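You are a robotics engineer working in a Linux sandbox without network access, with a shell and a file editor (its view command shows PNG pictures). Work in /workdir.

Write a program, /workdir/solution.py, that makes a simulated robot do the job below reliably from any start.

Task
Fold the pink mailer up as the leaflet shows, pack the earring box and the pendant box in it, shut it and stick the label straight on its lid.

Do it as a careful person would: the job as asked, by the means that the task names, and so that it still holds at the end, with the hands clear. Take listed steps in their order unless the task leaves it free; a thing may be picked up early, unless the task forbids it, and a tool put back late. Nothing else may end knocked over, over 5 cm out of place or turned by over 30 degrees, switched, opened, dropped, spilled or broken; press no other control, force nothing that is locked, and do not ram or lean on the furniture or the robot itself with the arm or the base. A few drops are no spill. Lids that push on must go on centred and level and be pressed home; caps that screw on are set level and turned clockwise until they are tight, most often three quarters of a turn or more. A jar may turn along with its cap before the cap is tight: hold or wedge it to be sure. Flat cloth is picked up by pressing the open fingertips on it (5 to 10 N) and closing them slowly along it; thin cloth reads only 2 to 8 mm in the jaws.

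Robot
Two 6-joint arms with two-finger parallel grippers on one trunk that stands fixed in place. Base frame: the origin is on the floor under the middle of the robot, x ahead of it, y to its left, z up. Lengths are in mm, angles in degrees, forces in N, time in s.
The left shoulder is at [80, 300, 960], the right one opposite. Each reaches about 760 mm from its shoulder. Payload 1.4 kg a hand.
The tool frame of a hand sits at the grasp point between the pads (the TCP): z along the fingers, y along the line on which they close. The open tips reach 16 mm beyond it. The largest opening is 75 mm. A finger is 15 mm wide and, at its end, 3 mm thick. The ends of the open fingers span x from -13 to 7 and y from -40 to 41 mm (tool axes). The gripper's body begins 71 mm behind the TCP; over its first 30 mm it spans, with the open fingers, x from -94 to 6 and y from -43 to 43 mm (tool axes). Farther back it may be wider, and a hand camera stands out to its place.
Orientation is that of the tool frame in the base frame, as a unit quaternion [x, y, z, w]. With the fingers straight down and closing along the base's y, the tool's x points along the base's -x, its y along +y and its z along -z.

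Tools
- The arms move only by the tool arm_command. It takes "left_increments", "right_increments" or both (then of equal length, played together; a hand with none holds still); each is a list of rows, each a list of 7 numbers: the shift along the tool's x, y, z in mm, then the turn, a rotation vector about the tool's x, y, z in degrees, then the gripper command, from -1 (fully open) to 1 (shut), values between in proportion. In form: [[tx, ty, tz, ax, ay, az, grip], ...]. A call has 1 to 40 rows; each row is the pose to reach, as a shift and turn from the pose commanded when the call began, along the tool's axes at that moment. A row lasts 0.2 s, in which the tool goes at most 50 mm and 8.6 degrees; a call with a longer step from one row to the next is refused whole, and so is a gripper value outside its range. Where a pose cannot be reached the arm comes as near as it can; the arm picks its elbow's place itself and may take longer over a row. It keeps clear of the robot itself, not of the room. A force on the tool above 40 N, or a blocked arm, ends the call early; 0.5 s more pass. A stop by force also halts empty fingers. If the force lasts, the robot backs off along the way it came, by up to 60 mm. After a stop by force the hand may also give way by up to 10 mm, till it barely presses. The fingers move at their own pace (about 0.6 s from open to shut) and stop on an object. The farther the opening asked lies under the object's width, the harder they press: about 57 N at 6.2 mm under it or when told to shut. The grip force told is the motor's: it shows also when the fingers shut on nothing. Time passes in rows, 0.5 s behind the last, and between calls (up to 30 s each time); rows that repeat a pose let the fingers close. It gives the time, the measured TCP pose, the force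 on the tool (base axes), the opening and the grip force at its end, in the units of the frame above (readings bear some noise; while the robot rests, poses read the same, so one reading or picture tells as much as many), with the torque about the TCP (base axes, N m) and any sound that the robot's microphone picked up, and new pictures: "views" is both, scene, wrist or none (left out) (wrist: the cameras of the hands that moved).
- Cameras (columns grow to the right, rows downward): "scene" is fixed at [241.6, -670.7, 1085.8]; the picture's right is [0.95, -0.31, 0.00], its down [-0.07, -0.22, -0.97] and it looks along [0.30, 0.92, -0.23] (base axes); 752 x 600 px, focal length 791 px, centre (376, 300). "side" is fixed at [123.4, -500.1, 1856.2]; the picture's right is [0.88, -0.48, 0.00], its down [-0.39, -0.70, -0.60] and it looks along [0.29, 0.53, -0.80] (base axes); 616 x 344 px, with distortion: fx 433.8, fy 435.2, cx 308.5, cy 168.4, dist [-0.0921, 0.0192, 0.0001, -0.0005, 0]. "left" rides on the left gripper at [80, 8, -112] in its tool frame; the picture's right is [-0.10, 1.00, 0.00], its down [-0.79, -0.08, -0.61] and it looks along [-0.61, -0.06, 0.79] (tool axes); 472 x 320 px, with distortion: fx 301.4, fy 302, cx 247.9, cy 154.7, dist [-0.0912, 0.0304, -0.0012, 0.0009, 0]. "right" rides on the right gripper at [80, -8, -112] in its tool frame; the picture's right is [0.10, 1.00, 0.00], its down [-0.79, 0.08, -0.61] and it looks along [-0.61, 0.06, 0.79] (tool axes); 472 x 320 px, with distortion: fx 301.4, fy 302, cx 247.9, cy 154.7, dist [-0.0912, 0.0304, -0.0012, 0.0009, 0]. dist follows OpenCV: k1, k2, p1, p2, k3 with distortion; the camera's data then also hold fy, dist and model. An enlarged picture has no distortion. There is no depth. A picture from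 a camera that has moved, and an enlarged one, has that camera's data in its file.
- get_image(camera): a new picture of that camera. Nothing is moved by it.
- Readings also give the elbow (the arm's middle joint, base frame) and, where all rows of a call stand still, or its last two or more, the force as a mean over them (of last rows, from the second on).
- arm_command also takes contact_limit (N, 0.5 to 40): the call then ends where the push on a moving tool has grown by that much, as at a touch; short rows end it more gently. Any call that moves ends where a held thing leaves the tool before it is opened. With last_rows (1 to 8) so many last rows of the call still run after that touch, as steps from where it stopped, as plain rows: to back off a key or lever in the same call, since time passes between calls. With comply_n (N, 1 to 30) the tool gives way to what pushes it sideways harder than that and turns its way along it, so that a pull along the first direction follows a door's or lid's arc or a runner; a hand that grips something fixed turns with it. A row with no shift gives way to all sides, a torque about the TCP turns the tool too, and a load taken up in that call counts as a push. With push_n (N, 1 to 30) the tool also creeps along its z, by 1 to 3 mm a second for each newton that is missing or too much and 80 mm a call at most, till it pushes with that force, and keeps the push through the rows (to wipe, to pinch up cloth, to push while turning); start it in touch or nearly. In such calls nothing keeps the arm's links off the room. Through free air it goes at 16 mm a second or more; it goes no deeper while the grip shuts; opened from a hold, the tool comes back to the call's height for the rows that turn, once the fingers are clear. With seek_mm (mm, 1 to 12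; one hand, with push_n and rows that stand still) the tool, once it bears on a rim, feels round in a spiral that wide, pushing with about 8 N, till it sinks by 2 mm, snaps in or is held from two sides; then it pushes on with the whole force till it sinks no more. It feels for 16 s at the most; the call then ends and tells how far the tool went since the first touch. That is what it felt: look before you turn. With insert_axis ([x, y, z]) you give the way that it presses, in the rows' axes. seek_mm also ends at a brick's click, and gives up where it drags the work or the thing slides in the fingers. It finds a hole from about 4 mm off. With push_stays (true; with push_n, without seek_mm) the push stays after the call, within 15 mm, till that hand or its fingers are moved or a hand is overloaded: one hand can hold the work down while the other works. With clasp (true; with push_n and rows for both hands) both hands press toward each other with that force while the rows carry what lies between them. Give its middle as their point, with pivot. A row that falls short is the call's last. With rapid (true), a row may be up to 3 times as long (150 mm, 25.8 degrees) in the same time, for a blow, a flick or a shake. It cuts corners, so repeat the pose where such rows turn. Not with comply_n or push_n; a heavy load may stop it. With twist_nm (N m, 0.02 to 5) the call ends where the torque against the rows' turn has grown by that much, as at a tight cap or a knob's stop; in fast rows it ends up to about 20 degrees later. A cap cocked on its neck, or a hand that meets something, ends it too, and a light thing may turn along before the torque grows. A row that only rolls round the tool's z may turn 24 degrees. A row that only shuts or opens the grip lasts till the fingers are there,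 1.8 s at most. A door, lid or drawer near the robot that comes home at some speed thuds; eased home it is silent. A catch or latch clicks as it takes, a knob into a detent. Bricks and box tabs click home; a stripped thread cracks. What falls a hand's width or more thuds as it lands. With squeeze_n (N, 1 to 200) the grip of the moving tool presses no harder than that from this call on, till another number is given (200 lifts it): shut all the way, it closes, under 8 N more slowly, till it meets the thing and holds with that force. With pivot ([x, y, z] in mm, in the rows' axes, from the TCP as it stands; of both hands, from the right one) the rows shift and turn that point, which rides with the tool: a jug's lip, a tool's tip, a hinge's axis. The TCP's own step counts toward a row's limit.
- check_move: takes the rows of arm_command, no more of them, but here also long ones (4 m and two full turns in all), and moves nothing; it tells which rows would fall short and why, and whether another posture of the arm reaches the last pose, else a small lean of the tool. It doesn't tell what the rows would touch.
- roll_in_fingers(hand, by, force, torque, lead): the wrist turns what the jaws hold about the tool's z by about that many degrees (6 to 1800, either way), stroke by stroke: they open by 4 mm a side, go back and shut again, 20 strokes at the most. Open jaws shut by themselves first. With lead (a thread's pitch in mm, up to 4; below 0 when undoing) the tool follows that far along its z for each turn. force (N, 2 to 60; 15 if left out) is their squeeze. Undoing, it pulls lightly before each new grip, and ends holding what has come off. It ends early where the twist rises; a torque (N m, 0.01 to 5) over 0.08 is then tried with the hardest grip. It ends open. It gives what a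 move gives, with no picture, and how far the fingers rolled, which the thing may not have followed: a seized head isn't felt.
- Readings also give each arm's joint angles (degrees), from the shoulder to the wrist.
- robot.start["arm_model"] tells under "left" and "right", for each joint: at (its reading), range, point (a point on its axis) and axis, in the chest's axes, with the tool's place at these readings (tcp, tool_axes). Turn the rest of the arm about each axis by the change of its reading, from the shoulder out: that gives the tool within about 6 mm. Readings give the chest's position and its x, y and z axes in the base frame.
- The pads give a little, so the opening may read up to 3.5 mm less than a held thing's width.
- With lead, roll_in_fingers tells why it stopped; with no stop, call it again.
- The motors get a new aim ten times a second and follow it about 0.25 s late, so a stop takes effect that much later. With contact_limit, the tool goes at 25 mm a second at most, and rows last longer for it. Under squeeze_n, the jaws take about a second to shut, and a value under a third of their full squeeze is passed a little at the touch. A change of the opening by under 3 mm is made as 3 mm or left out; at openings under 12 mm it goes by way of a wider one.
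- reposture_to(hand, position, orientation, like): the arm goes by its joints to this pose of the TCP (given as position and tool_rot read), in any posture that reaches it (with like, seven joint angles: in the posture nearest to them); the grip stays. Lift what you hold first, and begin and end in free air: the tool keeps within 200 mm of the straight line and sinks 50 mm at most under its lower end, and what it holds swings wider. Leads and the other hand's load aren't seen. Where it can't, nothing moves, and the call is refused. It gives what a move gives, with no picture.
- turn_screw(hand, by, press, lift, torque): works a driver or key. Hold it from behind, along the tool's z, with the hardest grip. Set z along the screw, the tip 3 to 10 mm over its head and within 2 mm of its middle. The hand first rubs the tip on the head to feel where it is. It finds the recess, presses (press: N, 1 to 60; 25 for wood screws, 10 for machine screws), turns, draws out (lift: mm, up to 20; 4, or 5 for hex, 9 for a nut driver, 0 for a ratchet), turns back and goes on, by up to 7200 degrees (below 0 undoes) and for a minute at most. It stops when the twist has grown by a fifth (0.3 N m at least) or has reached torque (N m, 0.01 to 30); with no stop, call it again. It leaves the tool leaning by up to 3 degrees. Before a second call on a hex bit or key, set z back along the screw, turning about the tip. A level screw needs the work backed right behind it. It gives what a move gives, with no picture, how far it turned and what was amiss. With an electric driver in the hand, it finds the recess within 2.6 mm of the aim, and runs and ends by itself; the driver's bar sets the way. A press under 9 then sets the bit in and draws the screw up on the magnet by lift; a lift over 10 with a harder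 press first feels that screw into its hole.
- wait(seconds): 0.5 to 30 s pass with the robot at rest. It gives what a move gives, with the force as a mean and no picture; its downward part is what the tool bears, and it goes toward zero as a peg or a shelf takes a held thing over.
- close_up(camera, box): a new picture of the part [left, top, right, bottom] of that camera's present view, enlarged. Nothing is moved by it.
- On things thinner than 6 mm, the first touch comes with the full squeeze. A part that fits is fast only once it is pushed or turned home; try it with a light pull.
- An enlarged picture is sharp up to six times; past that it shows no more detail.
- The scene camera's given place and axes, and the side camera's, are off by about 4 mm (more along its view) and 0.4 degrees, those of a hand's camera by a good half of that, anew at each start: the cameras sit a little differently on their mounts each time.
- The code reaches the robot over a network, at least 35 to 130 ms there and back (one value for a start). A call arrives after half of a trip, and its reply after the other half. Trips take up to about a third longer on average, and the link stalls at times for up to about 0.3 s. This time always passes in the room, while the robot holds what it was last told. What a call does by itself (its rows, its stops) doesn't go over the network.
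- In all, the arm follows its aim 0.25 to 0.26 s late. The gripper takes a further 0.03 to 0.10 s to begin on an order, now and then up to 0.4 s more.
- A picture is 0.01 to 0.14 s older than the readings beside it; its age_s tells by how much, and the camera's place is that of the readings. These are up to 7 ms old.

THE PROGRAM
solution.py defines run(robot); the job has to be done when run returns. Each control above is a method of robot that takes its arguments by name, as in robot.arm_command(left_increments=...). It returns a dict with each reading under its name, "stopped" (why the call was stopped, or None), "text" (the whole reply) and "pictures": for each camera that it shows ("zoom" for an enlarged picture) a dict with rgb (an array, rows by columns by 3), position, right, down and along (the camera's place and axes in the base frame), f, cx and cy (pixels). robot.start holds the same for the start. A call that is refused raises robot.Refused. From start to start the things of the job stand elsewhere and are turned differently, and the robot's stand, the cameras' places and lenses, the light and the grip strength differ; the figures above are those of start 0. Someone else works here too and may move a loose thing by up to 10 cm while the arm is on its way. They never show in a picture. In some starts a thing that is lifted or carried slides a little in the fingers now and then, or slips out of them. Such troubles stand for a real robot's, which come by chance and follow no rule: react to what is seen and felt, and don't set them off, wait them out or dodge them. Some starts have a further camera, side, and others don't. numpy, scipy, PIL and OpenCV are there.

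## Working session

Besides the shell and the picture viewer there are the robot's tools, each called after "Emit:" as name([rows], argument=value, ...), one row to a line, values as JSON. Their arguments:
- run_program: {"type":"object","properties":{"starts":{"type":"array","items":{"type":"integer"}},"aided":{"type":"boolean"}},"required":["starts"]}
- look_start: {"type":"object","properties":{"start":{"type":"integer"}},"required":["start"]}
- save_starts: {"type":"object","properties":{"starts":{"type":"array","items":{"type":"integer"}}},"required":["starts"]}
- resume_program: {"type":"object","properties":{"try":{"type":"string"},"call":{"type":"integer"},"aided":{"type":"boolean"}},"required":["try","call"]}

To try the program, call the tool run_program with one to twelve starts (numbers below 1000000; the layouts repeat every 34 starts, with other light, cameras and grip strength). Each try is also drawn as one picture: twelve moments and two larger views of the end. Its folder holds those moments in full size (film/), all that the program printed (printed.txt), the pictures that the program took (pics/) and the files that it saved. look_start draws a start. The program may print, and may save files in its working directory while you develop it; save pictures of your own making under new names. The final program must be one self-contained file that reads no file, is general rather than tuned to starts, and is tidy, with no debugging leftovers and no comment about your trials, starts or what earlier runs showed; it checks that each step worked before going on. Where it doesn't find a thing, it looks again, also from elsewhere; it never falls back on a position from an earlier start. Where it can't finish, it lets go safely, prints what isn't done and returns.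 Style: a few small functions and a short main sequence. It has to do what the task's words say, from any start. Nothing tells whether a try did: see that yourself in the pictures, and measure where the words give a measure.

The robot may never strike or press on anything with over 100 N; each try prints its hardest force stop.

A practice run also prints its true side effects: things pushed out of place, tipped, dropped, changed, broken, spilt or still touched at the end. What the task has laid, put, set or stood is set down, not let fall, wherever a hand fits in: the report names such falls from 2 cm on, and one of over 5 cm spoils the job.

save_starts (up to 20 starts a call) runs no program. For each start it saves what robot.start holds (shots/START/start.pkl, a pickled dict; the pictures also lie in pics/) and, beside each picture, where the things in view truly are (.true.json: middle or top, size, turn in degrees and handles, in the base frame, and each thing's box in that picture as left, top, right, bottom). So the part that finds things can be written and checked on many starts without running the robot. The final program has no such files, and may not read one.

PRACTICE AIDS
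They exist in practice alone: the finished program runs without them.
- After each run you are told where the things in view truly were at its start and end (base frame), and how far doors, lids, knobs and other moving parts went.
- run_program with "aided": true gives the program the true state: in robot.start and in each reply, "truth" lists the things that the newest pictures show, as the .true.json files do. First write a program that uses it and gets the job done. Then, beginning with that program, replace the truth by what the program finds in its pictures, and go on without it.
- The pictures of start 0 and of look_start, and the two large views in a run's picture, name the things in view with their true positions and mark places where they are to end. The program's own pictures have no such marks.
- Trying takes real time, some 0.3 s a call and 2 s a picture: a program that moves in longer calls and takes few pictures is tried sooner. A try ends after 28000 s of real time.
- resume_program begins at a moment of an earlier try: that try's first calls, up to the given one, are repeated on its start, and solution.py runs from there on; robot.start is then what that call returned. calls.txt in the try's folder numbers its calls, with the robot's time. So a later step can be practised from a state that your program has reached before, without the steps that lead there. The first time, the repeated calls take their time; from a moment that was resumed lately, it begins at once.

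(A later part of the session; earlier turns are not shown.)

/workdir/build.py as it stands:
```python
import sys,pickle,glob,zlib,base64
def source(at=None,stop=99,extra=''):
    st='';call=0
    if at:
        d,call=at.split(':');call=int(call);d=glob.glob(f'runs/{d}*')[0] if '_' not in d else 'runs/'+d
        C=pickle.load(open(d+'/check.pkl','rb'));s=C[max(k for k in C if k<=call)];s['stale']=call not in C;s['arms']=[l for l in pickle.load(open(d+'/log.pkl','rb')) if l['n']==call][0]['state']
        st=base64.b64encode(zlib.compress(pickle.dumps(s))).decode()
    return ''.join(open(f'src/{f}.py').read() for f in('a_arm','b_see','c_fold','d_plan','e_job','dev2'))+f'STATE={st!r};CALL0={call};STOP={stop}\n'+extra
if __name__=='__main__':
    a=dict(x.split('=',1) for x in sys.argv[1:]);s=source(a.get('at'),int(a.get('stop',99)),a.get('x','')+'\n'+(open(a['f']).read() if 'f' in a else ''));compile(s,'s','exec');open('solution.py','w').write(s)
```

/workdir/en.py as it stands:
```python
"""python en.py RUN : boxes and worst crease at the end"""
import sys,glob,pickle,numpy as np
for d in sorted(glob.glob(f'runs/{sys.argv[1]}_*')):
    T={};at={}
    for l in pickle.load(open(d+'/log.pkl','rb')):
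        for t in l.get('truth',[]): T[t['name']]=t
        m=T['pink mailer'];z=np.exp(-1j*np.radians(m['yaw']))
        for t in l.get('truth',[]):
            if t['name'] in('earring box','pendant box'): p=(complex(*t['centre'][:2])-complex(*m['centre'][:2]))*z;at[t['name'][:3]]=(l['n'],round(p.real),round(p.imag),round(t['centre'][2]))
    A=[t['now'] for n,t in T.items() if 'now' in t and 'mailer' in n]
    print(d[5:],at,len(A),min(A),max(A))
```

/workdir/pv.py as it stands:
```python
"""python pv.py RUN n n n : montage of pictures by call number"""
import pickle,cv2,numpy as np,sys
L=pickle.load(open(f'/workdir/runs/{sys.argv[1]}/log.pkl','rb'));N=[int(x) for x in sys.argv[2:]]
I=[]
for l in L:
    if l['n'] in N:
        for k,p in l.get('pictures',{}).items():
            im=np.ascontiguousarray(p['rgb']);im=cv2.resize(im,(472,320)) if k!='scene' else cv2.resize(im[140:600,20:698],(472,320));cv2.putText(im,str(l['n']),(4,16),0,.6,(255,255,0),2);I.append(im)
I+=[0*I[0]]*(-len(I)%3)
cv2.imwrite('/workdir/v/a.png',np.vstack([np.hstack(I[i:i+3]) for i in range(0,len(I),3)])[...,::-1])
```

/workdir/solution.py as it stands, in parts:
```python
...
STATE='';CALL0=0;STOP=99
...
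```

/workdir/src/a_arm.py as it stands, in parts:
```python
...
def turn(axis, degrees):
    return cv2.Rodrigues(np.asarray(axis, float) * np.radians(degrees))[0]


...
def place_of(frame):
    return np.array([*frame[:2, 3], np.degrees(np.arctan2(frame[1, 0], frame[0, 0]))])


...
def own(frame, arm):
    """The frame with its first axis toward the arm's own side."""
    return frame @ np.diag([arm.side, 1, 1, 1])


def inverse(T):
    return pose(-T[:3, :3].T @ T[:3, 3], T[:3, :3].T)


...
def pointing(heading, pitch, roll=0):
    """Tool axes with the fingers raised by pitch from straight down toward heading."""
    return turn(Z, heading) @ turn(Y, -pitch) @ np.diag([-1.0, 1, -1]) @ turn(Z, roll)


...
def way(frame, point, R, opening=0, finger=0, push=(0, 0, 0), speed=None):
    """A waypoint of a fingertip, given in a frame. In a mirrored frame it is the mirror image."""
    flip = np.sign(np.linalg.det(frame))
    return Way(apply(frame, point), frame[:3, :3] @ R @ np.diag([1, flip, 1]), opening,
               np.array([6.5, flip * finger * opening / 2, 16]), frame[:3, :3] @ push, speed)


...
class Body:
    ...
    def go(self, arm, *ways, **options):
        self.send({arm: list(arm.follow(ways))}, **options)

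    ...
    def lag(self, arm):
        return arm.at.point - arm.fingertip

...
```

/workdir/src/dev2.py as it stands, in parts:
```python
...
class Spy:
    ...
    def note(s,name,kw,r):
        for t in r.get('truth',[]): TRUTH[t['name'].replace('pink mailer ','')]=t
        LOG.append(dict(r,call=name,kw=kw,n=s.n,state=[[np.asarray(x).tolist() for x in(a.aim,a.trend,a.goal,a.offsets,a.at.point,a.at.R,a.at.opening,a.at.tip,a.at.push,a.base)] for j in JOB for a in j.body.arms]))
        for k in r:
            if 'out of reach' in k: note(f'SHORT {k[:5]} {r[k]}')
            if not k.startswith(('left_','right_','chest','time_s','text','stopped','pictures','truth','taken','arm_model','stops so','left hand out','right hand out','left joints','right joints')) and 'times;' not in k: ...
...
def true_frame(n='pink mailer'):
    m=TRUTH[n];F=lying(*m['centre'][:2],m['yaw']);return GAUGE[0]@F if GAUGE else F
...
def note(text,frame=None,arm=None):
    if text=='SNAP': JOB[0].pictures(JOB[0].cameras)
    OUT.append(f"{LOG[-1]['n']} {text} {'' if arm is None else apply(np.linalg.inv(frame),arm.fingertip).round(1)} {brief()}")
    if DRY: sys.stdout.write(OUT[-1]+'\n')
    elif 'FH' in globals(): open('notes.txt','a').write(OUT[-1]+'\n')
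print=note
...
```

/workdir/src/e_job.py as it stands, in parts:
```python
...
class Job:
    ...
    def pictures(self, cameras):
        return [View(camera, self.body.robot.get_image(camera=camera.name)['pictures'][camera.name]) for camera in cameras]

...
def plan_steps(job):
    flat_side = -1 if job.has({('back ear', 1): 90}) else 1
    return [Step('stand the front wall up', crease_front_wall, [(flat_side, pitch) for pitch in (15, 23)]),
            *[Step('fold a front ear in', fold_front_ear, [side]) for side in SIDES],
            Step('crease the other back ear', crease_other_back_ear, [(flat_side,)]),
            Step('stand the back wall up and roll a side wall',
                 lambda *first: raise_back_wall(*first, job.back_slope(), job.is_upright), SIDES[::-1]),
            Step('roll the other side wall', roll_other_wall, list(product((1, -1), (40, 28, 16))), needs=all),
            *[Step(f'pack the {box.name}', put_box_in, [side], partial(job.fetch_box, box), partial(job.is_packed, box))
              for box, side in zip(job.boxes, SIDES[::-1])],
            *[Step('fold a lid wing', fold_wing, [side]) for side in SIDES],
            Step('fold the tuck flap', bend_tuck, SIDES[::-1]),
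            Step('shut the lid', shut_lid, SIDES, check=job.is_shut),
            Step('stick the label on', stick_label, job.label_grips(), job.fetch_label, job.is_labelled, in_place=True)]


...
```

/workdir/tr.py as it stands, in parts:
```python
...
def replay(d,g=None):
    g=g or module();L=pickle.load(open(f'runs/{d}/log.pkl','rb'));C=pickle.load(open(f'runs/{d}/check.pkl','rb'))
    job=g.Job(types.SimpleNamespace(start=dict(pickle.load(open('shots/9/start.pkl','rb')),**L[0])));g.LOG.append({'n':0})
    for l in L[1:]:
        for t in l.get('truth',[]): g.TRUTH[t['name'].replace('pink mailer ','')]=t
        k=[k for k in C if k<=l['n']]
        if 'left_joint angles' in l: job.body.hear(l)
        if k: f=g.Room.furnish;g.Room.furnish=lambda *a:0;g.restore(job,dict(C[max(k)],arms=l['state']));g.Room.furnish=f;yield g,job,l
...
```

```bash
cd /workdir && python ns.py 117 | sed 's/stand the back wall up and roll a side wall/BW/g' | cut -c1-330; grep -h "upright" runs/117_*/notes.txt | cut -d' ' -f3-5 | tr '\n' '|'; echo; python en.py 117 | cut -c1-200
```

```text
== 117_start245 47 calibrated 0.96 | 368 stopped in row 4 (right hand): the held thing left the tool; the commanded pose is now | 386 DONE
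== 117_start246 47 calibrated 0.94 | 354 stopped in row 5 (right hand): the held thing left the tool; the commanded pose is now | 372 DONE
== 117_start247 47 calibrated 0.97 | 235 pack the pendant box: the left fingers stand 37.2 mm apart | 354 stopped in row 5 (right hand): the held thing left the tool; the commanded pose is now | 372 DONE
== 117_start248 47 calibrated 0.94 | 63 unreachable left [607. 259. 850.] [4. 64. 33. 67. 78. -35.] 1 | 205 BW: the back wall has sunk back | 216 err [-1.5 -10.3 0.1] | 416 DONE
== 117_start249 47 calibrated 0.96 | 217 BW: the back wall has sunk back | 228 err [2.7 -7.3 -0.5] F~105/89 B~0/33 | 242 err [1.5 -8.1 -0.9]
== 117_start250 47 calibrated 0.96 | 197 BW: the back wall has sunk back | 208 err [0.6 -8.6 -0.6] | 404 DONE
== 117_start251 47 calibrated 0.92 | 364 DONE
== 117_start252 47 calibrated 0.96 | 73 crease a back ear: the ear slipped off the fingertip | 89 crease a back ear: the ear slipped off the fingertip | 401 DONE
== 117_start253 47 calibrated 0.96 | 326 err [-0.4 -2.5 -0.3] | 326 shut the lid: the pictures do not show it done | 360 shut the lid: the pictures do not show it done | 394 shut the lid: the pictures do not show it done | 428 shut the lid: the pictures do not show it done | 442 shut the lid: the left fingers stand 0.0 mm apart 
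== 117_start254 47 calibrated 0.90 | 232 BW: the back wall has sunk back | 243 err [0.4 -9.2 0.5] | 243 BW: there is no room for it | 254 err [0.2 -9. 0.3] | 254 BW: there is no room for it | 265 err [0.3 -9.3 0.4] | 265 BW: there is no room for it | 276 err [0.5 -9.2 0.4] | 276 BW: there is no room for it | 287 err [0.2 -9.1 0.
== 117_start255 47 calibrated 0.97 | 189 BW: the back wall has sunk back | 200 err [0.2 -11.1 0.8] | 397 DONE
== 117_start266 47 calibrated 0.96 | 188 BW: the back wall has sunk back | 199 err [-0.8 -4.4 -0.2] | 370 stopped in row 4 (right hand): the held thing left the tool; the commanded pose is now | 388 DONE
True 85.1 85.5|False -1.0 86.4|False -1.0 87.2|True 49.4 49.5|True 86.9 86.1|True 77.7 76.8|True 77.0 76.7|True 87.1 86.9|True 87.0 86.3|True 86.4 86.3|False -1.0 86.2|True 75.2 75.7|True 50.4 50.2|True 87.6 86.8|True 44.3 56.7|True 88.1 87.4|
117_start245 {'ear': (386, -37, 0, 751), 'pen': (386, 28, -2, 751)} 16 88.3 91.3
117_start246 {'ear': (372, -37, -2, 751), 'pen': (347, 32, 2, 751)} 16 87.9 91.4
117_start247 {'ear': (372, -38, 2, 751), 'pen': (372, 27, 0, 751)} 16 87.8 91.5
117_start248 {'ear': (416, -37, -1, 751), 'pen': (416, 31, -1, 751)} 16 87.8 91.5
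117_start249 {'ear': (242, -302, -46, 749), 'pen': (242, -302, 39, 749)} 16 -0.4 91.2
117_start250 {'ear': (404, -37, 2, 751), 'pen': (404, 33, 1, 751)} 16 88.2 91.4
117_start251 {'ear': (364, -38, 1, 751), 'pen': (364, 29, -3, 751)} 16 88.1 91.5
117_start252 {'ear': (401, -38, 0, 751), 'pen': (401, 32, 5, 751)} 16 88.2 91.4
117_start253 {'ear': (456, -41, -23, 751), 'pen': (456, 29, -12, 751)} 16 53.9 91.2
117_start254 {'ear': (287, -133, -247, 749), 'pen': (287, -287, -95, 749)} 16 -0.4 91.0
117_start255 {'ear': (397, -38, 2, 751), 'pen': (397, 29, 1, 751)} 16 88.1 91.5
117_start266 {'ear': (388, -40, -2, 751), 'pen': (388, 31, -2, 751)} 16 87.8 91.5
```

```bash
cd /workdir && sed -n '/pack the earring box 0/,$p' runs/117_start253/notes.txt | grep -v "fit \|spot\|arc " | cut -c1-130 | head -64; python - <<'EOF'
import tr,numpy as np
last=None
for g,job,l in tr.replay('117_start253'):
    if l['n']>215 and any(t['name']=='earring box' for t in l.get('truth',[])):
        p=[g.place_of(g.inverse(g.true_frame())@g.true_frame(n)).round() for n in('earring box','pendant box')]
        if last is None or abs(np.array(p)-last).max()>2: print(l['n'],*p,g.TRUTH['earring box']['centre'][2]);last=np.array(p)
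EOF
```

```text
219 pack the earring box 0.00 [-1]  
223 gripped [-1.4  2.1  1.6] 
224 box 48.4  
227 box 48.4  
234 err [-0.9 -0.6 -0.7]   
236 inside 0.61  
237 pack the pendant box 0.00 [1]  
241 gripped [ 1.1  1.4 -0. ] 
242 box 46.4  
245 box 46.4  
252 err [-0.1 -0.1 -0.6]   
254 inside 0.70  
255 fold a lid wing 0.00 [1]  
261 flat 4.3  B90 rW172 M375,48,-87
270 err [-1.1 -0.6 -0.2]   
270 fold a lid wing 0.00 [-1]  
276 flat 4.6  lW172
285 err [-0.8 -0.4  0.3]   
285 fold the tuck flap 0.00 [-1]  
292 tuck bent  B87 Lid-37 Tk101
303 err [-0.4 -0.2 -0.5]   
303 shut the lid 0.00 [1]  
307 (6, 60) [ 1.5  2.8 31.9] Lid10
308 (16, 76) [ 1.7  3.1 40.2] Lid14 Tk80
309 (20, 96) [ 2.7  3.8 45.8] Tk106
310 (23, 109) [ 2.7  2.8 47.9] Tk118
311 held 1.4  Tk124 M378,54,-85
312 (38, 111) [ 6.1  4.4 48.1] Lid25
313 (49, 114) [ 6.3  3.1 50.7] Lid34 Tk133 lW88
316 (72, 114) [ 9.6  3.  45.1] Lid57 Tk136 M371,55,-90
317 tucked  Lid62 Tk112
318 shut  Lid54 Tk149 M382,75,-85
326 err [-0.4 -2.5 -0.3]   
326 shut the lid: the pictures do not show it done  
337 err [-0.6 -2.  -0.5]   
337 shut the lid 0.00 [-1]  
341 (6, 60) [ -9.2  28.4 -12.2] M370,49,-76
342 (16, 76) [-6.3 18.5 16.5] 
343 (20, 96) [-2.5  1.6 30.2] 
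344 (23, 109) [-3.6  2.5 31.9] Lid36 Tk95 M375,51,-76
345 held 0.0  Tk99 M377,52,-73
346 (38, 111) [ 0.2  2.1 23.1] Lid54 Tk89
347 (49, 114) [ 1.4  1.4 22.5] Lid62 Tk86
350 (72, 114) [ 3.3  6.5 17.8] Lid83 Tk79
351 tucked  Tk74
352 shut  Lid87 Tk65
360 err [-0.8 -1.1 -0.7]   
360 shut the lid: the pictures do not show it done  
371 err [-0.6 -1.1 -0.8]   
371 shut the lid 0.00 [-1]  
375 (6, 60) [-20.   36.7 -49.2] rW96 M384,79,-71
376 (16, 76) [-17.4  29.1 -18.6] 
377 (20, 96) [-13.2  12.9  -3. ] 
378 (23, 109) [-11.6   2.    2.7] 
379 held 0.0  rW92 M390,82,-68
380 (38, 111) [-6.9  5.  21.2] Lid61 Tk72
381 (49, 114) [-5.2  9.8 20.1] Lid71
384 (72, 114) [-6.3 14.7 22.1] Lid85
385 tucked  
386 shut  Tk63
394 err [0.5 0.  0.1]   
394 shut the lid: the pictures do not show it done  
405 err [ 0.6 -0.6 -0.3]   
405 shut the lid 0.00 [-1]  
216 [-327.  -29.   91.] [-412.  -26.  136.] 749.0
225 [-189.  -13.   -0.] [-412.  -26.  136.] 835.0
226 [-20.   2.  -0.] [-412.  -26.  136.] 822.0
227 [-27.  -0.  -0.] [-412.  -26.  136.] 793.0
228 [-37.  -5.   0.] [-411.  -34.  137.] 751.0
229 [-37.  -4.  -1.] [-412.  -27.  136.] 751.0
243 [-37.  -4.  -1.] [-151.   -9. -180.] 751.0
244 [-37.  -4.  -1.] [  20.    3. -180.] 751.0
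246 [-37.  -4.  -1.] [  27.    0. -180.] 751.0
247 [-37.  -4.  -1.] [ 29.   1. 178.] 751.0
311 [-37.  -6.  -1.] [ 29.  -2. 177.] 751.0
318 [-36.  -2.  -1.] [ 30.   1. 177.] 769.0
319 [-37.  -6.  -1.] [ 30.  -2. 177.] 751.0
388 [-38. -16.   0.] [ 30. -11. 177.] 751.0
421 [-37. -17.  -0.] [ 33. -11. 177.] 751.0
422 [-38. -24.  -0.] [ 29. -11. 180.] 751.0
441 [-37. -25.   0.] [  30.  -12. -180.] 751.0
442 [-40. -23.  -0.] [ 29. -12. 180.] 751.0
```

```bash
cd /workdir && python tr.py 117_start253 303 320 | cut -c1-150; echo; sed -n '/shut the lid 0/,/ shut  /p' runs/117_start251/notes.txt | cut -c1-100; cat lid.py; python lid.py 117 113 112 110 2>&1 | cut -c1-200 | head -50
```

```text
303 get  
304 arm l[-93.3 -26.8 104.7] want[-93. -28. 103.] w0.0 g39.0 f[-3.  1.  3.]  
305 arm l[-53.4 -15.7  76.7] want[-53. -17.  76.] w0.0 g39.0 f[-2. -3.  1.]  
306 arm r[  1.6  39.2 191.4] want[ -0.  39. 191.] w54.8 g0.1 f[-1.  9.  1.]  
307 arm r[  1.5   5.1 173.6] want[ -0.   3. 176.] w58.0 g0.2 f[-1.  8.  1.] Lid10 
308 arm r[  1.7 -16.6 154.5] want[ -0. -15. 154.] w54.8 g0.3 f[-1.  5.  1.] Lid14 Tk80 
309 arm r[  2.7 -16.9 134.5] want[ -0. -16. 137.] w49.0 g0.0 f[-0.  4.  2.] Tk106 
310 arm r[  2.7 -12.8 124. ] want[  1. -15. 127.] w46.1 g0.8 f[ 1. -1.  4.] Tk118 
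311 arm l[-50.6 -50.8  43.3] want[-51. -50.  43.] w1.4 g52.9 f[ 2. -1.  4.] Tk124 M378,54,-85 
312 arm r[  6.1 -20.2 107.8] want[  4. -28. 108.] w44.7 g0.8 f[-1.  5.  1.] Lid25 
313 arm r[  6.3 -20.7  92.2] want[  4. -31.  93.] w43.8 g1.2 f[-2.  4.  1.] Lid34 Tk133 lW88 
314 arm l[-47.9 -52.7  43. ] want[-48. -51.  43.] w13.9 g0.0 f[-1. -0.  2.] lW91 M376,54,-88 
315 arm l[-107.9  -57.7   99.4] want[-108.  -58.  100.] w13.9 g0.0 f[ 2.  0. -2.] lW86 M375,56,-91 
316 arm r[  9.6 -27.2  66.7] want[  9. -33.  64.] w43.8 g1.4 f[1. 0. 6.] Lid57 Tk136 M371,55,-90 
317 arm r[ 11.  -43.8  74.4] want[ 12. -61.  72.] w63.5 g1.6 f[ 2. -3.  4.] Lid62 Tk112 
318 arm r[  7.1   7.5 108.1] want[ 25. -50.  63.] w18.0 g26.3 f[ 2. -1. 11.] Lid54 Tk149 M382,75,-85 
319 arm r[  6.   -1.8 120.9] want[ 24. -46.  75.] w16.5 g12.0 f[-0.  3.  5.] Lid27 M378,74,-85 
320 arm r[ 11.3 -24.1 104.1] want[ 16. -40.  75.] w69.6 g0.2 f[ 1. -0.  1.] Lid40 Tk88 M372,66,-84 

318 shut the lid 0.00 [-1]  
322 (6, 60) [ 0.6  2.3 32.7] Lid10 Tk54
323 (16, 76) [ 0.7  1.2 39.7] Lid15 Tk78
324 (20, 96) [ 1.4  1.2 45.3] Tk100
325 (23, 109) [ 1.8  0.9 46. ] Tk114
326 held 1.3  Tk119 M404,56,-86
327 (38, 111) [ 6.5  2.  46.7] Lid27 Tk124
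328 (49, 114) [ 6.   2.5 45.7] Lid36 rW87
331 (72, 114) [13.4  3.  32.8] Lid66 M401,51,-80
332 tucked  Lid82 Tk97 M405,52,-81
333 shut  Lid91 Tk88
"""python lid.py RUN... : per stage of the first shut_lid: errors of both fingertips"""
import sys,tr,re,numpy as np,glob
g=tr.module()
for d in [x[5:] for a in sys.argv[1:] for x in sorted(glob.glob(f'runs/{a}*'))]:
    N=[int(l.split()[0]) for l in open(f'runs/{d}/notes.txt') if re.match(r'\d+ (\((2[3-9]|[3-9]\d), |tucked)',l)][:5]
    if not N: continue
    o=[]
    for g,job,l in tr.replay(d,g):
        if l['n'] in N:
            a=[a for a in job.body.arms if a.name+'_increments' in l['kw']][0];F=g.inverse(job.mailer.frame);rear=a.at.tip*(1,-1,1)
            e=[(g.apply(F@a.pose,t)-g.apply(F@a.at.tool,t))[1:] for t in(a.at.tip,rear)];m=g.apply(F,g.true_frame()[:3,3])[1]
            o.append('f%3.0f%4.0f r%3.0f%4.0f m%2.0f L%2.0f T%3.0f'%(*e[0],*e[1],m,g.TRUTH['lid']['now'],g.TRUTH['tuck flap']['now']))
    print(d[:3],d[9:].ljust(2),a.name[0],' | '.join(o))
117 245 l f -1  -3 r -1  -3 m-2 L19 T113 | f  6  -1 r  6   1 m-2 L29 T122 | f  9   5 r  9   7 m-2 L33 T125 | f -4  -4 r -4  -4 m-3 L74 T116 | f  1  -8 r  1  -7 m-1 L89 T 91
117 246 l f  2  -2 r  2  -2 m-1 L15 T118 | f  8   1 r  8   2 m-3 L25 T125 | f  6   4 r  6   6 m-2 L35 T125 | f -3  -1 r -3  -0 m-4 L69 T124 | f  8  -5 r  8  -3 m-2 L83 T 96
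117 247 r f  2  -3 r  2  -2 m-1 L14 T119 | f  6  -1 r  6   0 m-2 L26 T126 | f  7   3 r  6   4 m-2 L35 T127 | f -0   2 r -0   2 m-5 L64 T128 | f  3  -7 r  3  -6 m-2 L88 T 92
117 248 r f  2  -2 r  3  -1 m-1 L16 T117 | f  8   2 r  8   3 m-2 L26 T124 | f  8   6 r  7   8 m-1 L35 T124 | f -4  -1 r -4  -0 m-2 L70 T117 | f  4  -6 r  4  -5 m-0 L86 T 94
117 250 r f  1  -0 r  1  -0 m-31 L15 T115 | f  7   2 r  7   3 m-31 L27 T123 | f  7   6 r  7   8 m-31 L35 T125 | f -5   0 r -5   0 m-32 L70 T118 | f  3  -5 r  3  -4 m-29 L85 T 94
117 251 l f  1  -1 r  1  -1 m-1 L15 T114 | f  7  -1 r  7   1 m-1 L27 T124 | f  7   4 r  7   5 m-1 L36 T125 | f -4   1 r -4   2 m-4 L66 T123 | f  7  -5 r  7  -3 m 0 L82 T 97
117 252 r f  2  -1 r  2  -1 m-20 L15 T118 | f  4   0 r  4   1 m-19 L30 T120 | f  7   5 r  7   6 m-19 L36 T124 | f -4   0 r -4   0 m-21 L69 T119 | f  5  -6 r  5  -4 m-19 L83 T 96
117 253 r f  3  -3 r  3  -2 m 0 L14 T118 | f  8  -0 r  8   1 m-0 L25 T126 | f 11  -1 r 10   1 m-3 L34 T133 | f  6   3 r  5   4 m-7 L57 T136 | f 17   2 r 17   7 m-6 L62 T112
117 255 l f  0  -3 r  0  -3 m-8 L18 T116 | f  7   1 r  7   2 m-9 L26 T123 | f  7   3 r  7   4 m-9 L36 T125 | f -1   0 r -1   0 m-11 L68 T125 | f  5  -7 r  5  -6 m-10 L86 T 93
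117 266 l f -1  -8 r -0  -8 m-4 L16 T125 | f 11  -1 r 11   1 m-4 L18 T129 | f  8  -1 r  8   1 m-4 L34 T132 | f  2   4 r  2   4 m-4 L60 T133 | f 16   2 r 16   6 m-3 L64 T112
113 204 l f -0  -0 r -0  -0 m-1 L16 T113 | f  3   0 r  3   1 m-1 L30 T118 | f  7   2 r  7   4 m-2 L36 T125 | f -3  -0 r -3  -0 m-5 L67 T122 | f  2  -6 r  2  -6 m-3 L85 T 95
113 207 r f  2  -1 r  2  -1 m-63 L15 T117 | f  8   3 r  8   4 m-63 L25 T125 | f  6   5 r  6   6 m-63 L36 T126 | f -2   0 r -2   1 m-63 L69 T120 | f  4  -5 r  4  -5 m-61 L86 T 93
113 225 r f  1  -1 r  1  -0 m-0 L16 T116 | f  5   0 r  5   1 m-0 L29 T121 | f 10   1 r 10   3 m-1 L33 T131 | f -2  -0 r -2   0 m-4 L67 T125 | f  3  -6 r  3  -5 m-3 L86 T 94
113 226 r f  1  -0 r  2   0 m-1 L16 T114 | f  4  -1 r  4  -0 m-1 L33 T122 | f  8   5 r  8   6 m-1 L35 T125 | f -3  -1 r -3  -0 m-3 L70 T122 | f  4  -6 r  4  -5 m-1 L85 T 94
113 227 l f -0  -3 r -0  -3 m-0 L17 T114 | f  6  -1 r  6   0 m 0 L29 T124 | f  7   4 r  7   5 m 0 L36 T124 | f -3   0 r -3   0 m-1 L69 T120 | f  0  -9 r  0  -9 m-0 L89 T 91
113 228 l f -0  -1 r -0  -0 m 0 L16 T115 | f  6   0 r  6   1 m 1 L26 T126 | f  6   5 r  5   6 m 1 L36 T126 | f -4   1 r -3   1 m 1 L68 T122 | f  3  -6 r  3  -4 m 2 L85 T 94
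113 229 r f  3  -2 r  3  -2 m 1 L16 T116 | f  8  -1 r  8   0 m-2 L27 T128 | f  8   3 r  8   4 m-2 L35 T129 | f  1   1 r  1   2 m-2 L68 T127 | f  4  -6 r  4  -5 m-0 L87 T 92
113 230 l f -0  -3 r -0  -3 m 0 L17 T115 | f  7  -0 r  7   1 m 1 L28 T124 | f  8   4 r  8   6 m 0 L35 T124 | f -3   1 r -3   1 m-1 L69 T118 | f  6  -7 r  6  -5 m 1 L85 T 94
113 231 l f  1  -1 r  1  -1 m-1 L15 T115 | f  7   0 r  8   2 m-0 L28 T123 | f  7   5 r  7   6 m-0 L36 T124 | f -6  -2 r -6  -2 m-2 L72 T116 | f  4  -7 r  4  -5 m-1 L85 T 94
113 233 l f  0  -4 r  0  -4 m-1 L17 T118 | f  9   0 r  9   2 m 1 L27 T124 | f  8   5 r  8   6 m 1 L36 T124 | f -2  -2 r -2  -2 m 1 L72 T116 | f  3  -8 r  3  -7 m 3 L89 T 91
112 212 l f  2  -1 r  2  -1 m-1 L15 T119 | f  6   1 r  6   2 m-1 L27 T123 | f  9   5 r  9   7 m-2 L34 T127 | f -2  -2 r -2  -2 m-2 L72 T118 | f  3  -7 r  3  -5 m 0 L86 T 93
112 213 l f -0  -3 r -0  -3 m-0 L17 T116 | f  7   0 r  7   2 m 0 L28 T123 | f  7   6 r  7   8 m 0 L35 T124 | f -6  -2 r -6  -2 m-1 L72 T115 | f  3  -7 r  3  -6 m 2 L87 T 92
112 214 l f  2  -2 r  2  -1 m-4 L15 T115 | f  5  -2 r  5  -1 m-3 L29 T122 | f  8   4 r  8   6 m-3 L35 T125 | f -4  -2 r -4  -2 m-5 L70 T120 | f -1  -7 r -1  -7 m-3 L87 T 92
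112 215 l f -0  -2 r -0  -3 m-0 L17 T116 | f  6  -0 r  6   2 m-1 L28 T124 | f  8   4 r  8   5 m-1 L36 T126 | f -1  -1 r -1  -1 m-1 L72 T120 | f  4  -5 r  4  -4 m 0 L85 T 94
112 216 l f  2  -4 r  2  -4 m 1 L15 T118 | f  8  -0 r  8   1 m 0 L26 T126 | f  7   3 r  7   4 m 0 L35 T126 | f -2  -1 r -2  -1 m-1 L69 T124 | f  5  -7 r  5  -6 m 1 L86 T 94
112 217 r f -2  -4 r -2  -4 m-1 L18 T114 | f  8   0 r  8   2 m-2 L24 T127 | f  7   5 r  7   6 m-2 L35 T126 | f -3   0 r -3   0 m-2 L69 T120 | f  2  -8 r  2  -7 m 0 L88 T 92
112 218 r f  0  -2 r  1  -2 m-1 L15 T116 | f  7   0 r  7   2 m-1 L26 T125 | f  7   5 r  7   6 m-1 L35 T126 | f -4  -1 r -4  -1 m-2 L69 T119 | f  2  -7 r  2  -6 m 2 L87 T 92
112 219 r f  2  -1 r  2  -2 m 0 L15 T117 | f  7  -1 r  7   1 m-1 L28 T125 | f  8   3 r  8   4 m-1 L35 T127 | f -0  -0 r -0   0 m-0 L68 T125 | f  1  -6 r  1  -6 m 2 L87 T 92
112 220 r f  0  -2 r  0  -2 m-2 L16 T116 | f  4  -1 r  4   0 m-3 L29 T122 | f  6   3 r  6   4 m-3 L36 T125 | f -4   0 r -4   1 m-6 L66 T126 | f  6  -5 r  6  -3 m-4 L83 T 96
112 221 l f -1  -2 r -1  -2 m-0 L19 T114 | f  6   0 r  6   2 m-2 L26 T122 | f  8   4 r  8   6 m-2 L35 T127 | f -4  -0 r -4   0 m-2 L69 T123 | f  1  -7 r  2  -7 m-1 L87 T 92
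112 222 l f  1  -3 r  1  -2 m-1 L15 T116 | f  7   1 r  7   2 m-3 L24 T126 | f  5   4 r  5   5 m-3 L36 T126 | f -4  -0 r -4  -0 m-3 L68 T121 | f  4  -7 r  4  -4 m-1 L84 T 95
112 223 r f  0  -6 r  0  -5 m-4 L15 T122 | f  8   1 r  8   2 m-2 L26 T126 | f  8   6 r  8   7 m-2 L36 T127 | f -2  -0 r -2  -0 m-1 L70 T122 | f  2  -6 r  2  -5 m-0 L87 T 92
110 118 r f  2  -2 r  2  -2 m-1 L16 T116 | f  6  -0 r  6   1 m-3 L28 T125 | f  7   4 r  7   5 m-2 L35 T127 | f -4  -0 r -4   0 m-3 L68 T124 | f  3  -7 r  3  -6 m-2 L87 T 93
110 126 l f -2  -7 r -2  -7 m42 L17 T119 | f  6  -0 r  6   1 m43 L26 T124 | f  6   4 r  6   5 m43 L35 T125 | f -5  -3 r -5  -3 m43 L70 T122 | f -0  -7 r -0  -6 m45 L87 T 93
110 68 l f  1  -2 r  1  -1 m-1 L16 T115 | f  4  -0 r  4   1 m-1 L29 T120 | f  7   5 r  7   6 m-1 L35 T123 | f -5  -0 r -5  -0 m-4 L69 T119 | f  1  -6 r  1  -6 m-1 L86 T 94
110 70 r f  1  -1 r  1  -1 m-1 L16 T115 | f  5   2 r  5   3 m-2 L27 T121 | f  5   5 r  5   6 m-2 L36 T124 | f -2   2 r -2   3 m-5 L65 T124 | f  5  -6 r  5  -4 m-3 L84 T 95
110 72 l f  1  -2 r  1  -2 m-0 L16 T113 | f  6  -1 r  6   0 m-3 L27 T122 | f  5   3 r  5   4 m-3 L36 T123 | f -4  -1 r -4  -0 m-4 L67 T120 | f  1  -7 r  1  -6 m-2 L85 T 94
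110 75 l f  0  -3 r  1  -2 m-1 L16 T116 | f  6  -1 r  6   1 m-0 L28 T122 | f 10   3 r 10   5 m-1 L33 T131 | f -1   0 r -1   1 m-3 L67 T128 | f -2  -9 r -2  -9 m-2 L90 T 89
110 77 l f  3  -4 r  3  -3 m-1 L15 T121 | f  7  -0 r  7   1 m-0 L27 T125 | f  9   5 r  8   6 m-0 L34 T126 | f -5  -0 r -5  -0 m-3 L70 T119 | f  3  -7 r  3  -6 m 3 L86 T 93
110 80 r f  1  -1 r  1  -1 m 0 L16 T115 | f  6   1 r  6   3 m-2 L26 T124 | f  7   5 r  7   7 m-2 L35 T126 | f -2   0 r -2   0 m-2 L68 T120 | f  1  -6 r  2  -5 m-1 L86 T 94
110 81 r f -0  -5 r -0  -5 m-0 L18 T116 | f  7  -1 r  7   1 m 0 L28 T124 | f  8   4 r  8   5 m 0 L35 T125 | f -3  -1 r -4  -1 m-2 L70 T118 | f  6  -8 r  6  -6 m 1 L86 T 93
110 83 r f  2  -1 r  2  -0 m 1 L16 T116 | f  6   2 r  6   3 m 2 L29 T120 | f  9   6 r  9   7 m 2 L35 T124 | f -3   0 r -3   0 m 1 L71 T119 | f  1  -5 r  1  -5 m 2 L86 T 93
110 90 l f  1  -3 r  1  -3 m 3 L16 T118 | f  7  -1 r  7   1 m 2 L25 T125 | f  7   3 r  7   4 m 2 L35 T128 | f -1   0 r -1   0 m 2 L68 T126 | f  1  -8 r  1  -8 m 3 L88 T 92
```

```bash
cd /workdir && sed -n '/shut the lid 0/,/ shut  /p' runs/117_start266/notes.txt | tail -4; python tr.py 117_start266 354 358 | cut -c1-150; cat > x3.py <<'EOF'
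def trial(job):
    body=job.body;mailer=pickle.loads(zlib.decompress(base64.b64decode(STATE)))['things'][0][0];arm=body.right
    def astride(front, rear, force, speed=4):
        lean = np.degrees(np.arctan2(*np.subtract(rear, front)[:0:-1]))
        return way(own(mailer, arm), front, turn(X, lean) @ pointing(180, 54), np.linalg.norm(np.subtract(rear, front)), 1, -force * Z, speed)
    def snap():
        body.robot.close_up(camera='scene',box=[130,130,430,370]);job.pictures(job.cameras[:2])
    snap()
    body.go(arm, astride((0, -68, 72), (0, -6, 68), 4, 3));note(f'tucked {body.lag(arm)@mailer[:3,:3]}');snap()
    for force in (4,7,10):
        body.go(arm, astride((0, -66, 72), (0, -12, 59), force));note(f'{force} {body.lag(arm)@mailer[:3,:3]}')
    snap()
    body.go(arm, astride((0, -45, 63), (0, -30, 59), 5));note(f'shut {body.lag(arm)@mailer[:3,:3]}')
EOF
python build.py at=117_start253:316 f=x3.py
```

```text
351 (49, 114) [11.   3.2 49.6] Lid34 Tk132
354 (72, 114) [16.3  5.  39.3] Lid60 rW88 M397,-87,-79
355 tucked  Lid64 Tk112
356 shut  Lid91 Tk88 M404,-86,-81
354 arm l[-16.3 -33.1  67.5] want[-18. -35.  64.] w42.3 g1.8 f[-1. -1.  6.] Lid60 
355 arm l[-17.2 -47.3  73.8] want[-21. -63.  72.] w60.6 g2.7 f[-2. -2.  5.] Lid64 Tk112 
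356 arm l[-18.2 -47.3  60.6] want[-17. -47.  63.] w15.9 g0.0 f[-2. -3.  4.] Lid91 Tk88 M404,-86,-81 
357 arm l[-17.6 -45.6  75.2] want[-17. -47.  75.] w15.9 g0.1 f[ 1. -0. -3.]  
358 arm l[-17.9 -45.8  75. ] want[-17. -47.  75.] w69.9 g0.1 f[-0.  1. -3.]  
```

Emit:
resume_program(try="117_start253", call=316, aided=true)

```text
start 253: the program ran to its end; ended at 822 s after 15 calls; force stops 0; side effects: mailer lid is still touched; mailer flap is still touched; mailer front is still touched; picture: runs/118_start253/film.png
truly, at the start (base frame, mm): pink mailer middle [452.0, 169.0, 741.0], turned -106.0 degrees; earring box middle [316.0, 375.0, 749.0], turned 5.0 degrees; pink mailer inside top [456.0, 168.0, 742.0], turned -106.0 degrees; pendant box middle [411.0, 347.0, 750.0], turned 61.0 degrees; label middle [505.0, -232.0, 802.0], turned -98.0 degrees; pink mailer right inner wall middle [406.0, 3.0, 741.0], turned to 0.0 degrees (shut 90.0, open 0.0); pink mailer right front ear middle [350.0, 93.0, 741.0], turned to 0.0 degrees (shut 90.0, open 0.0); pink mailer right wall top middle [415.0, 32.0, 741.0], turned to 0.0 degrees (shut 90.0, open 0.0); pink mailer right outer wall middle [423.0, 63.0, 741.0], turned to -0.0 degrees (shut 90.0, open 0.0); pink mailer left front ear middle [404.0, 286.0, 741.0], turned to -0.0 degrees (shut 90.0, open 0.0); pink mailer front wall middle [376.0, 190.0, 741.0], turned to 0.0 degrees (shut 90.0, open 0.0); daisy clay bead middle [385.0, 420.0, 748.0], turned -90.0 degrees; pink mailer right back ear middle [501.0, 51.0, 741.0], turned to 0.0 degrees (shut 90.0, open 0.0); pink mailer left outer wall middle [482.0, 275.0, 741.0], turned to -0.0 degrees (shut 90.0, open 0.0); pink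 mailer left wall top middle [490.0, 305.0, 741.0], turned to 0.0 degrees (shut 90.0, open 0.0); white clay bead middle [455.0, 420.0, 745.0], turned -90.0 degrees
truly, at the end (base frame, mm): pink mailer middle [325.0, 67.0, 786.0], turned -86.0 degrees; earring box middle [342.0, 107.0, 768.0], turned -86.0 degrees; pink mailer inside top [328.0, 68.0, 783.0], turned -86.0 degrees; pendant box middle [341.0, 39.0, 779.0], turned 94.0 degrees; label middle [505.0, -232.0, 802.0], turned -98.0 degrees; pink mailer tuck flap middle [369.0, 71.0, 831.0], turned to 157.6 degrees (shut 90.0, open 0.0); pink mailer lid middle [386.0, 72.0, 810.0], turned to 85.5 degrees (shut 90.0, open 0.0); pink mailer left front ear middle [331.0, 147.0, 823.0], turned to 89.5 degrees (shut 90.0, open 0.0); pink mailer front wall middle [328.0, 68.0, 844.0], turned to 91.3 degrees (shut 90.0, open 0.0); pink mailer right lid wing middle [371.0, -2.0, 804.0], turned to 91.2 degrees (shut 90.0, open 0.0); pink mailer right wall top middle [383.0, -7.0, 812.0], turned to 88.0 degrees (shut 90.0, open 0.0); pink mailer left outer wall middle [345.0, 150.0, 799.0], turned to 89.5 degrees (shut 90.0, open 0.0); pink mailer left inner wall middle [346.0, 145.0, 799.0], turned to 90.8 degrees (shut 90.0, open 0.0); pink mailer right front ear middle [342.0, -10.0, 823.0], turned to 89.5 degrees (shut 90.0, open 0.0); pink mailer right inner wall middle [357.0, -6.0, 799.0], turned to 91.2 degrees (shut 90.0, open 0.0); pink mailer left lid wing middle [360.0, 143.0, 804.0], turned to 88.9 degrees (shut 90.0, open 0.0)
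truly, parts that move: pink mailer right inner wall turns from 90 (shut) to 0 (open) degrees: 0 at the start, 0 to 106.3 on the way, 91.2 at the end; pink mailer right front ear turns from 90 (shut) to 0 (open) degrees: 0 at the start, -76.8 to 172.1 on the way, 89.5 at the end; pink mailer right wall top turns from 90 (shut) to 0 (open) degrees: 0 at the start, 0 to 100.3 on the way, 88 at the end; pink mailer right outer wall turns from 90 (shut) to 0 (open) degrees: -0 at the start, -2 to 89.7 on the way, 89.5 at the end; pink mailer left front ear turns from 90 (shut) to 0 (open) degrees: -0 at the start, -76.8 to 172.1 on the way, 89.5 at the end; pink mailer front wall turns from 90 (shut) to 0 (open) degrees: 0 at the start, 0 to 163.3 on the way, 91.3 at the end; pink mailer right back ear turns from 90 (shut) to 0 (open) degrees: 0 at the start, -1.8 to 172 on the way, 89.4 at the end; pink mailer left outer wall turns from 90 (shut) to 0 (open) degrees: -0 at the start, -0 to 90.3 on the way, 89.5 at the end
331 shut [ 10.92 -35.14 -23.92]
```

```bash
cd /workdir; cut -c1-150 runs/118_start253/notes.txt; python pv.py 118_start253 317 318 319 321 322 323
```

```text
316 go  F90 B91 Lid57 Tk136 lT88 lW88 rFE90 rO90 rT88 rI91 rW91
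320 tucked [  0.65 -16.97  -2.35]  Lid62 Tk112 M372,56,-90
324 4 [  7.6  -22.9  -14.79]  Lid56 Tk119 M374,63,-87
325 7 [  7.36 -22.76 -14.15]  
326 10 [  6.96 -23.28 -12.63]  
330 stopped in row 6 (right hand): the held thing left the tool; the commanded pose is now the measured one  Lid85 Tk158 lFE90 lO90 lI91 M330,64,-86
331 shut [ 10.92 -35.14 -23.92]  
```

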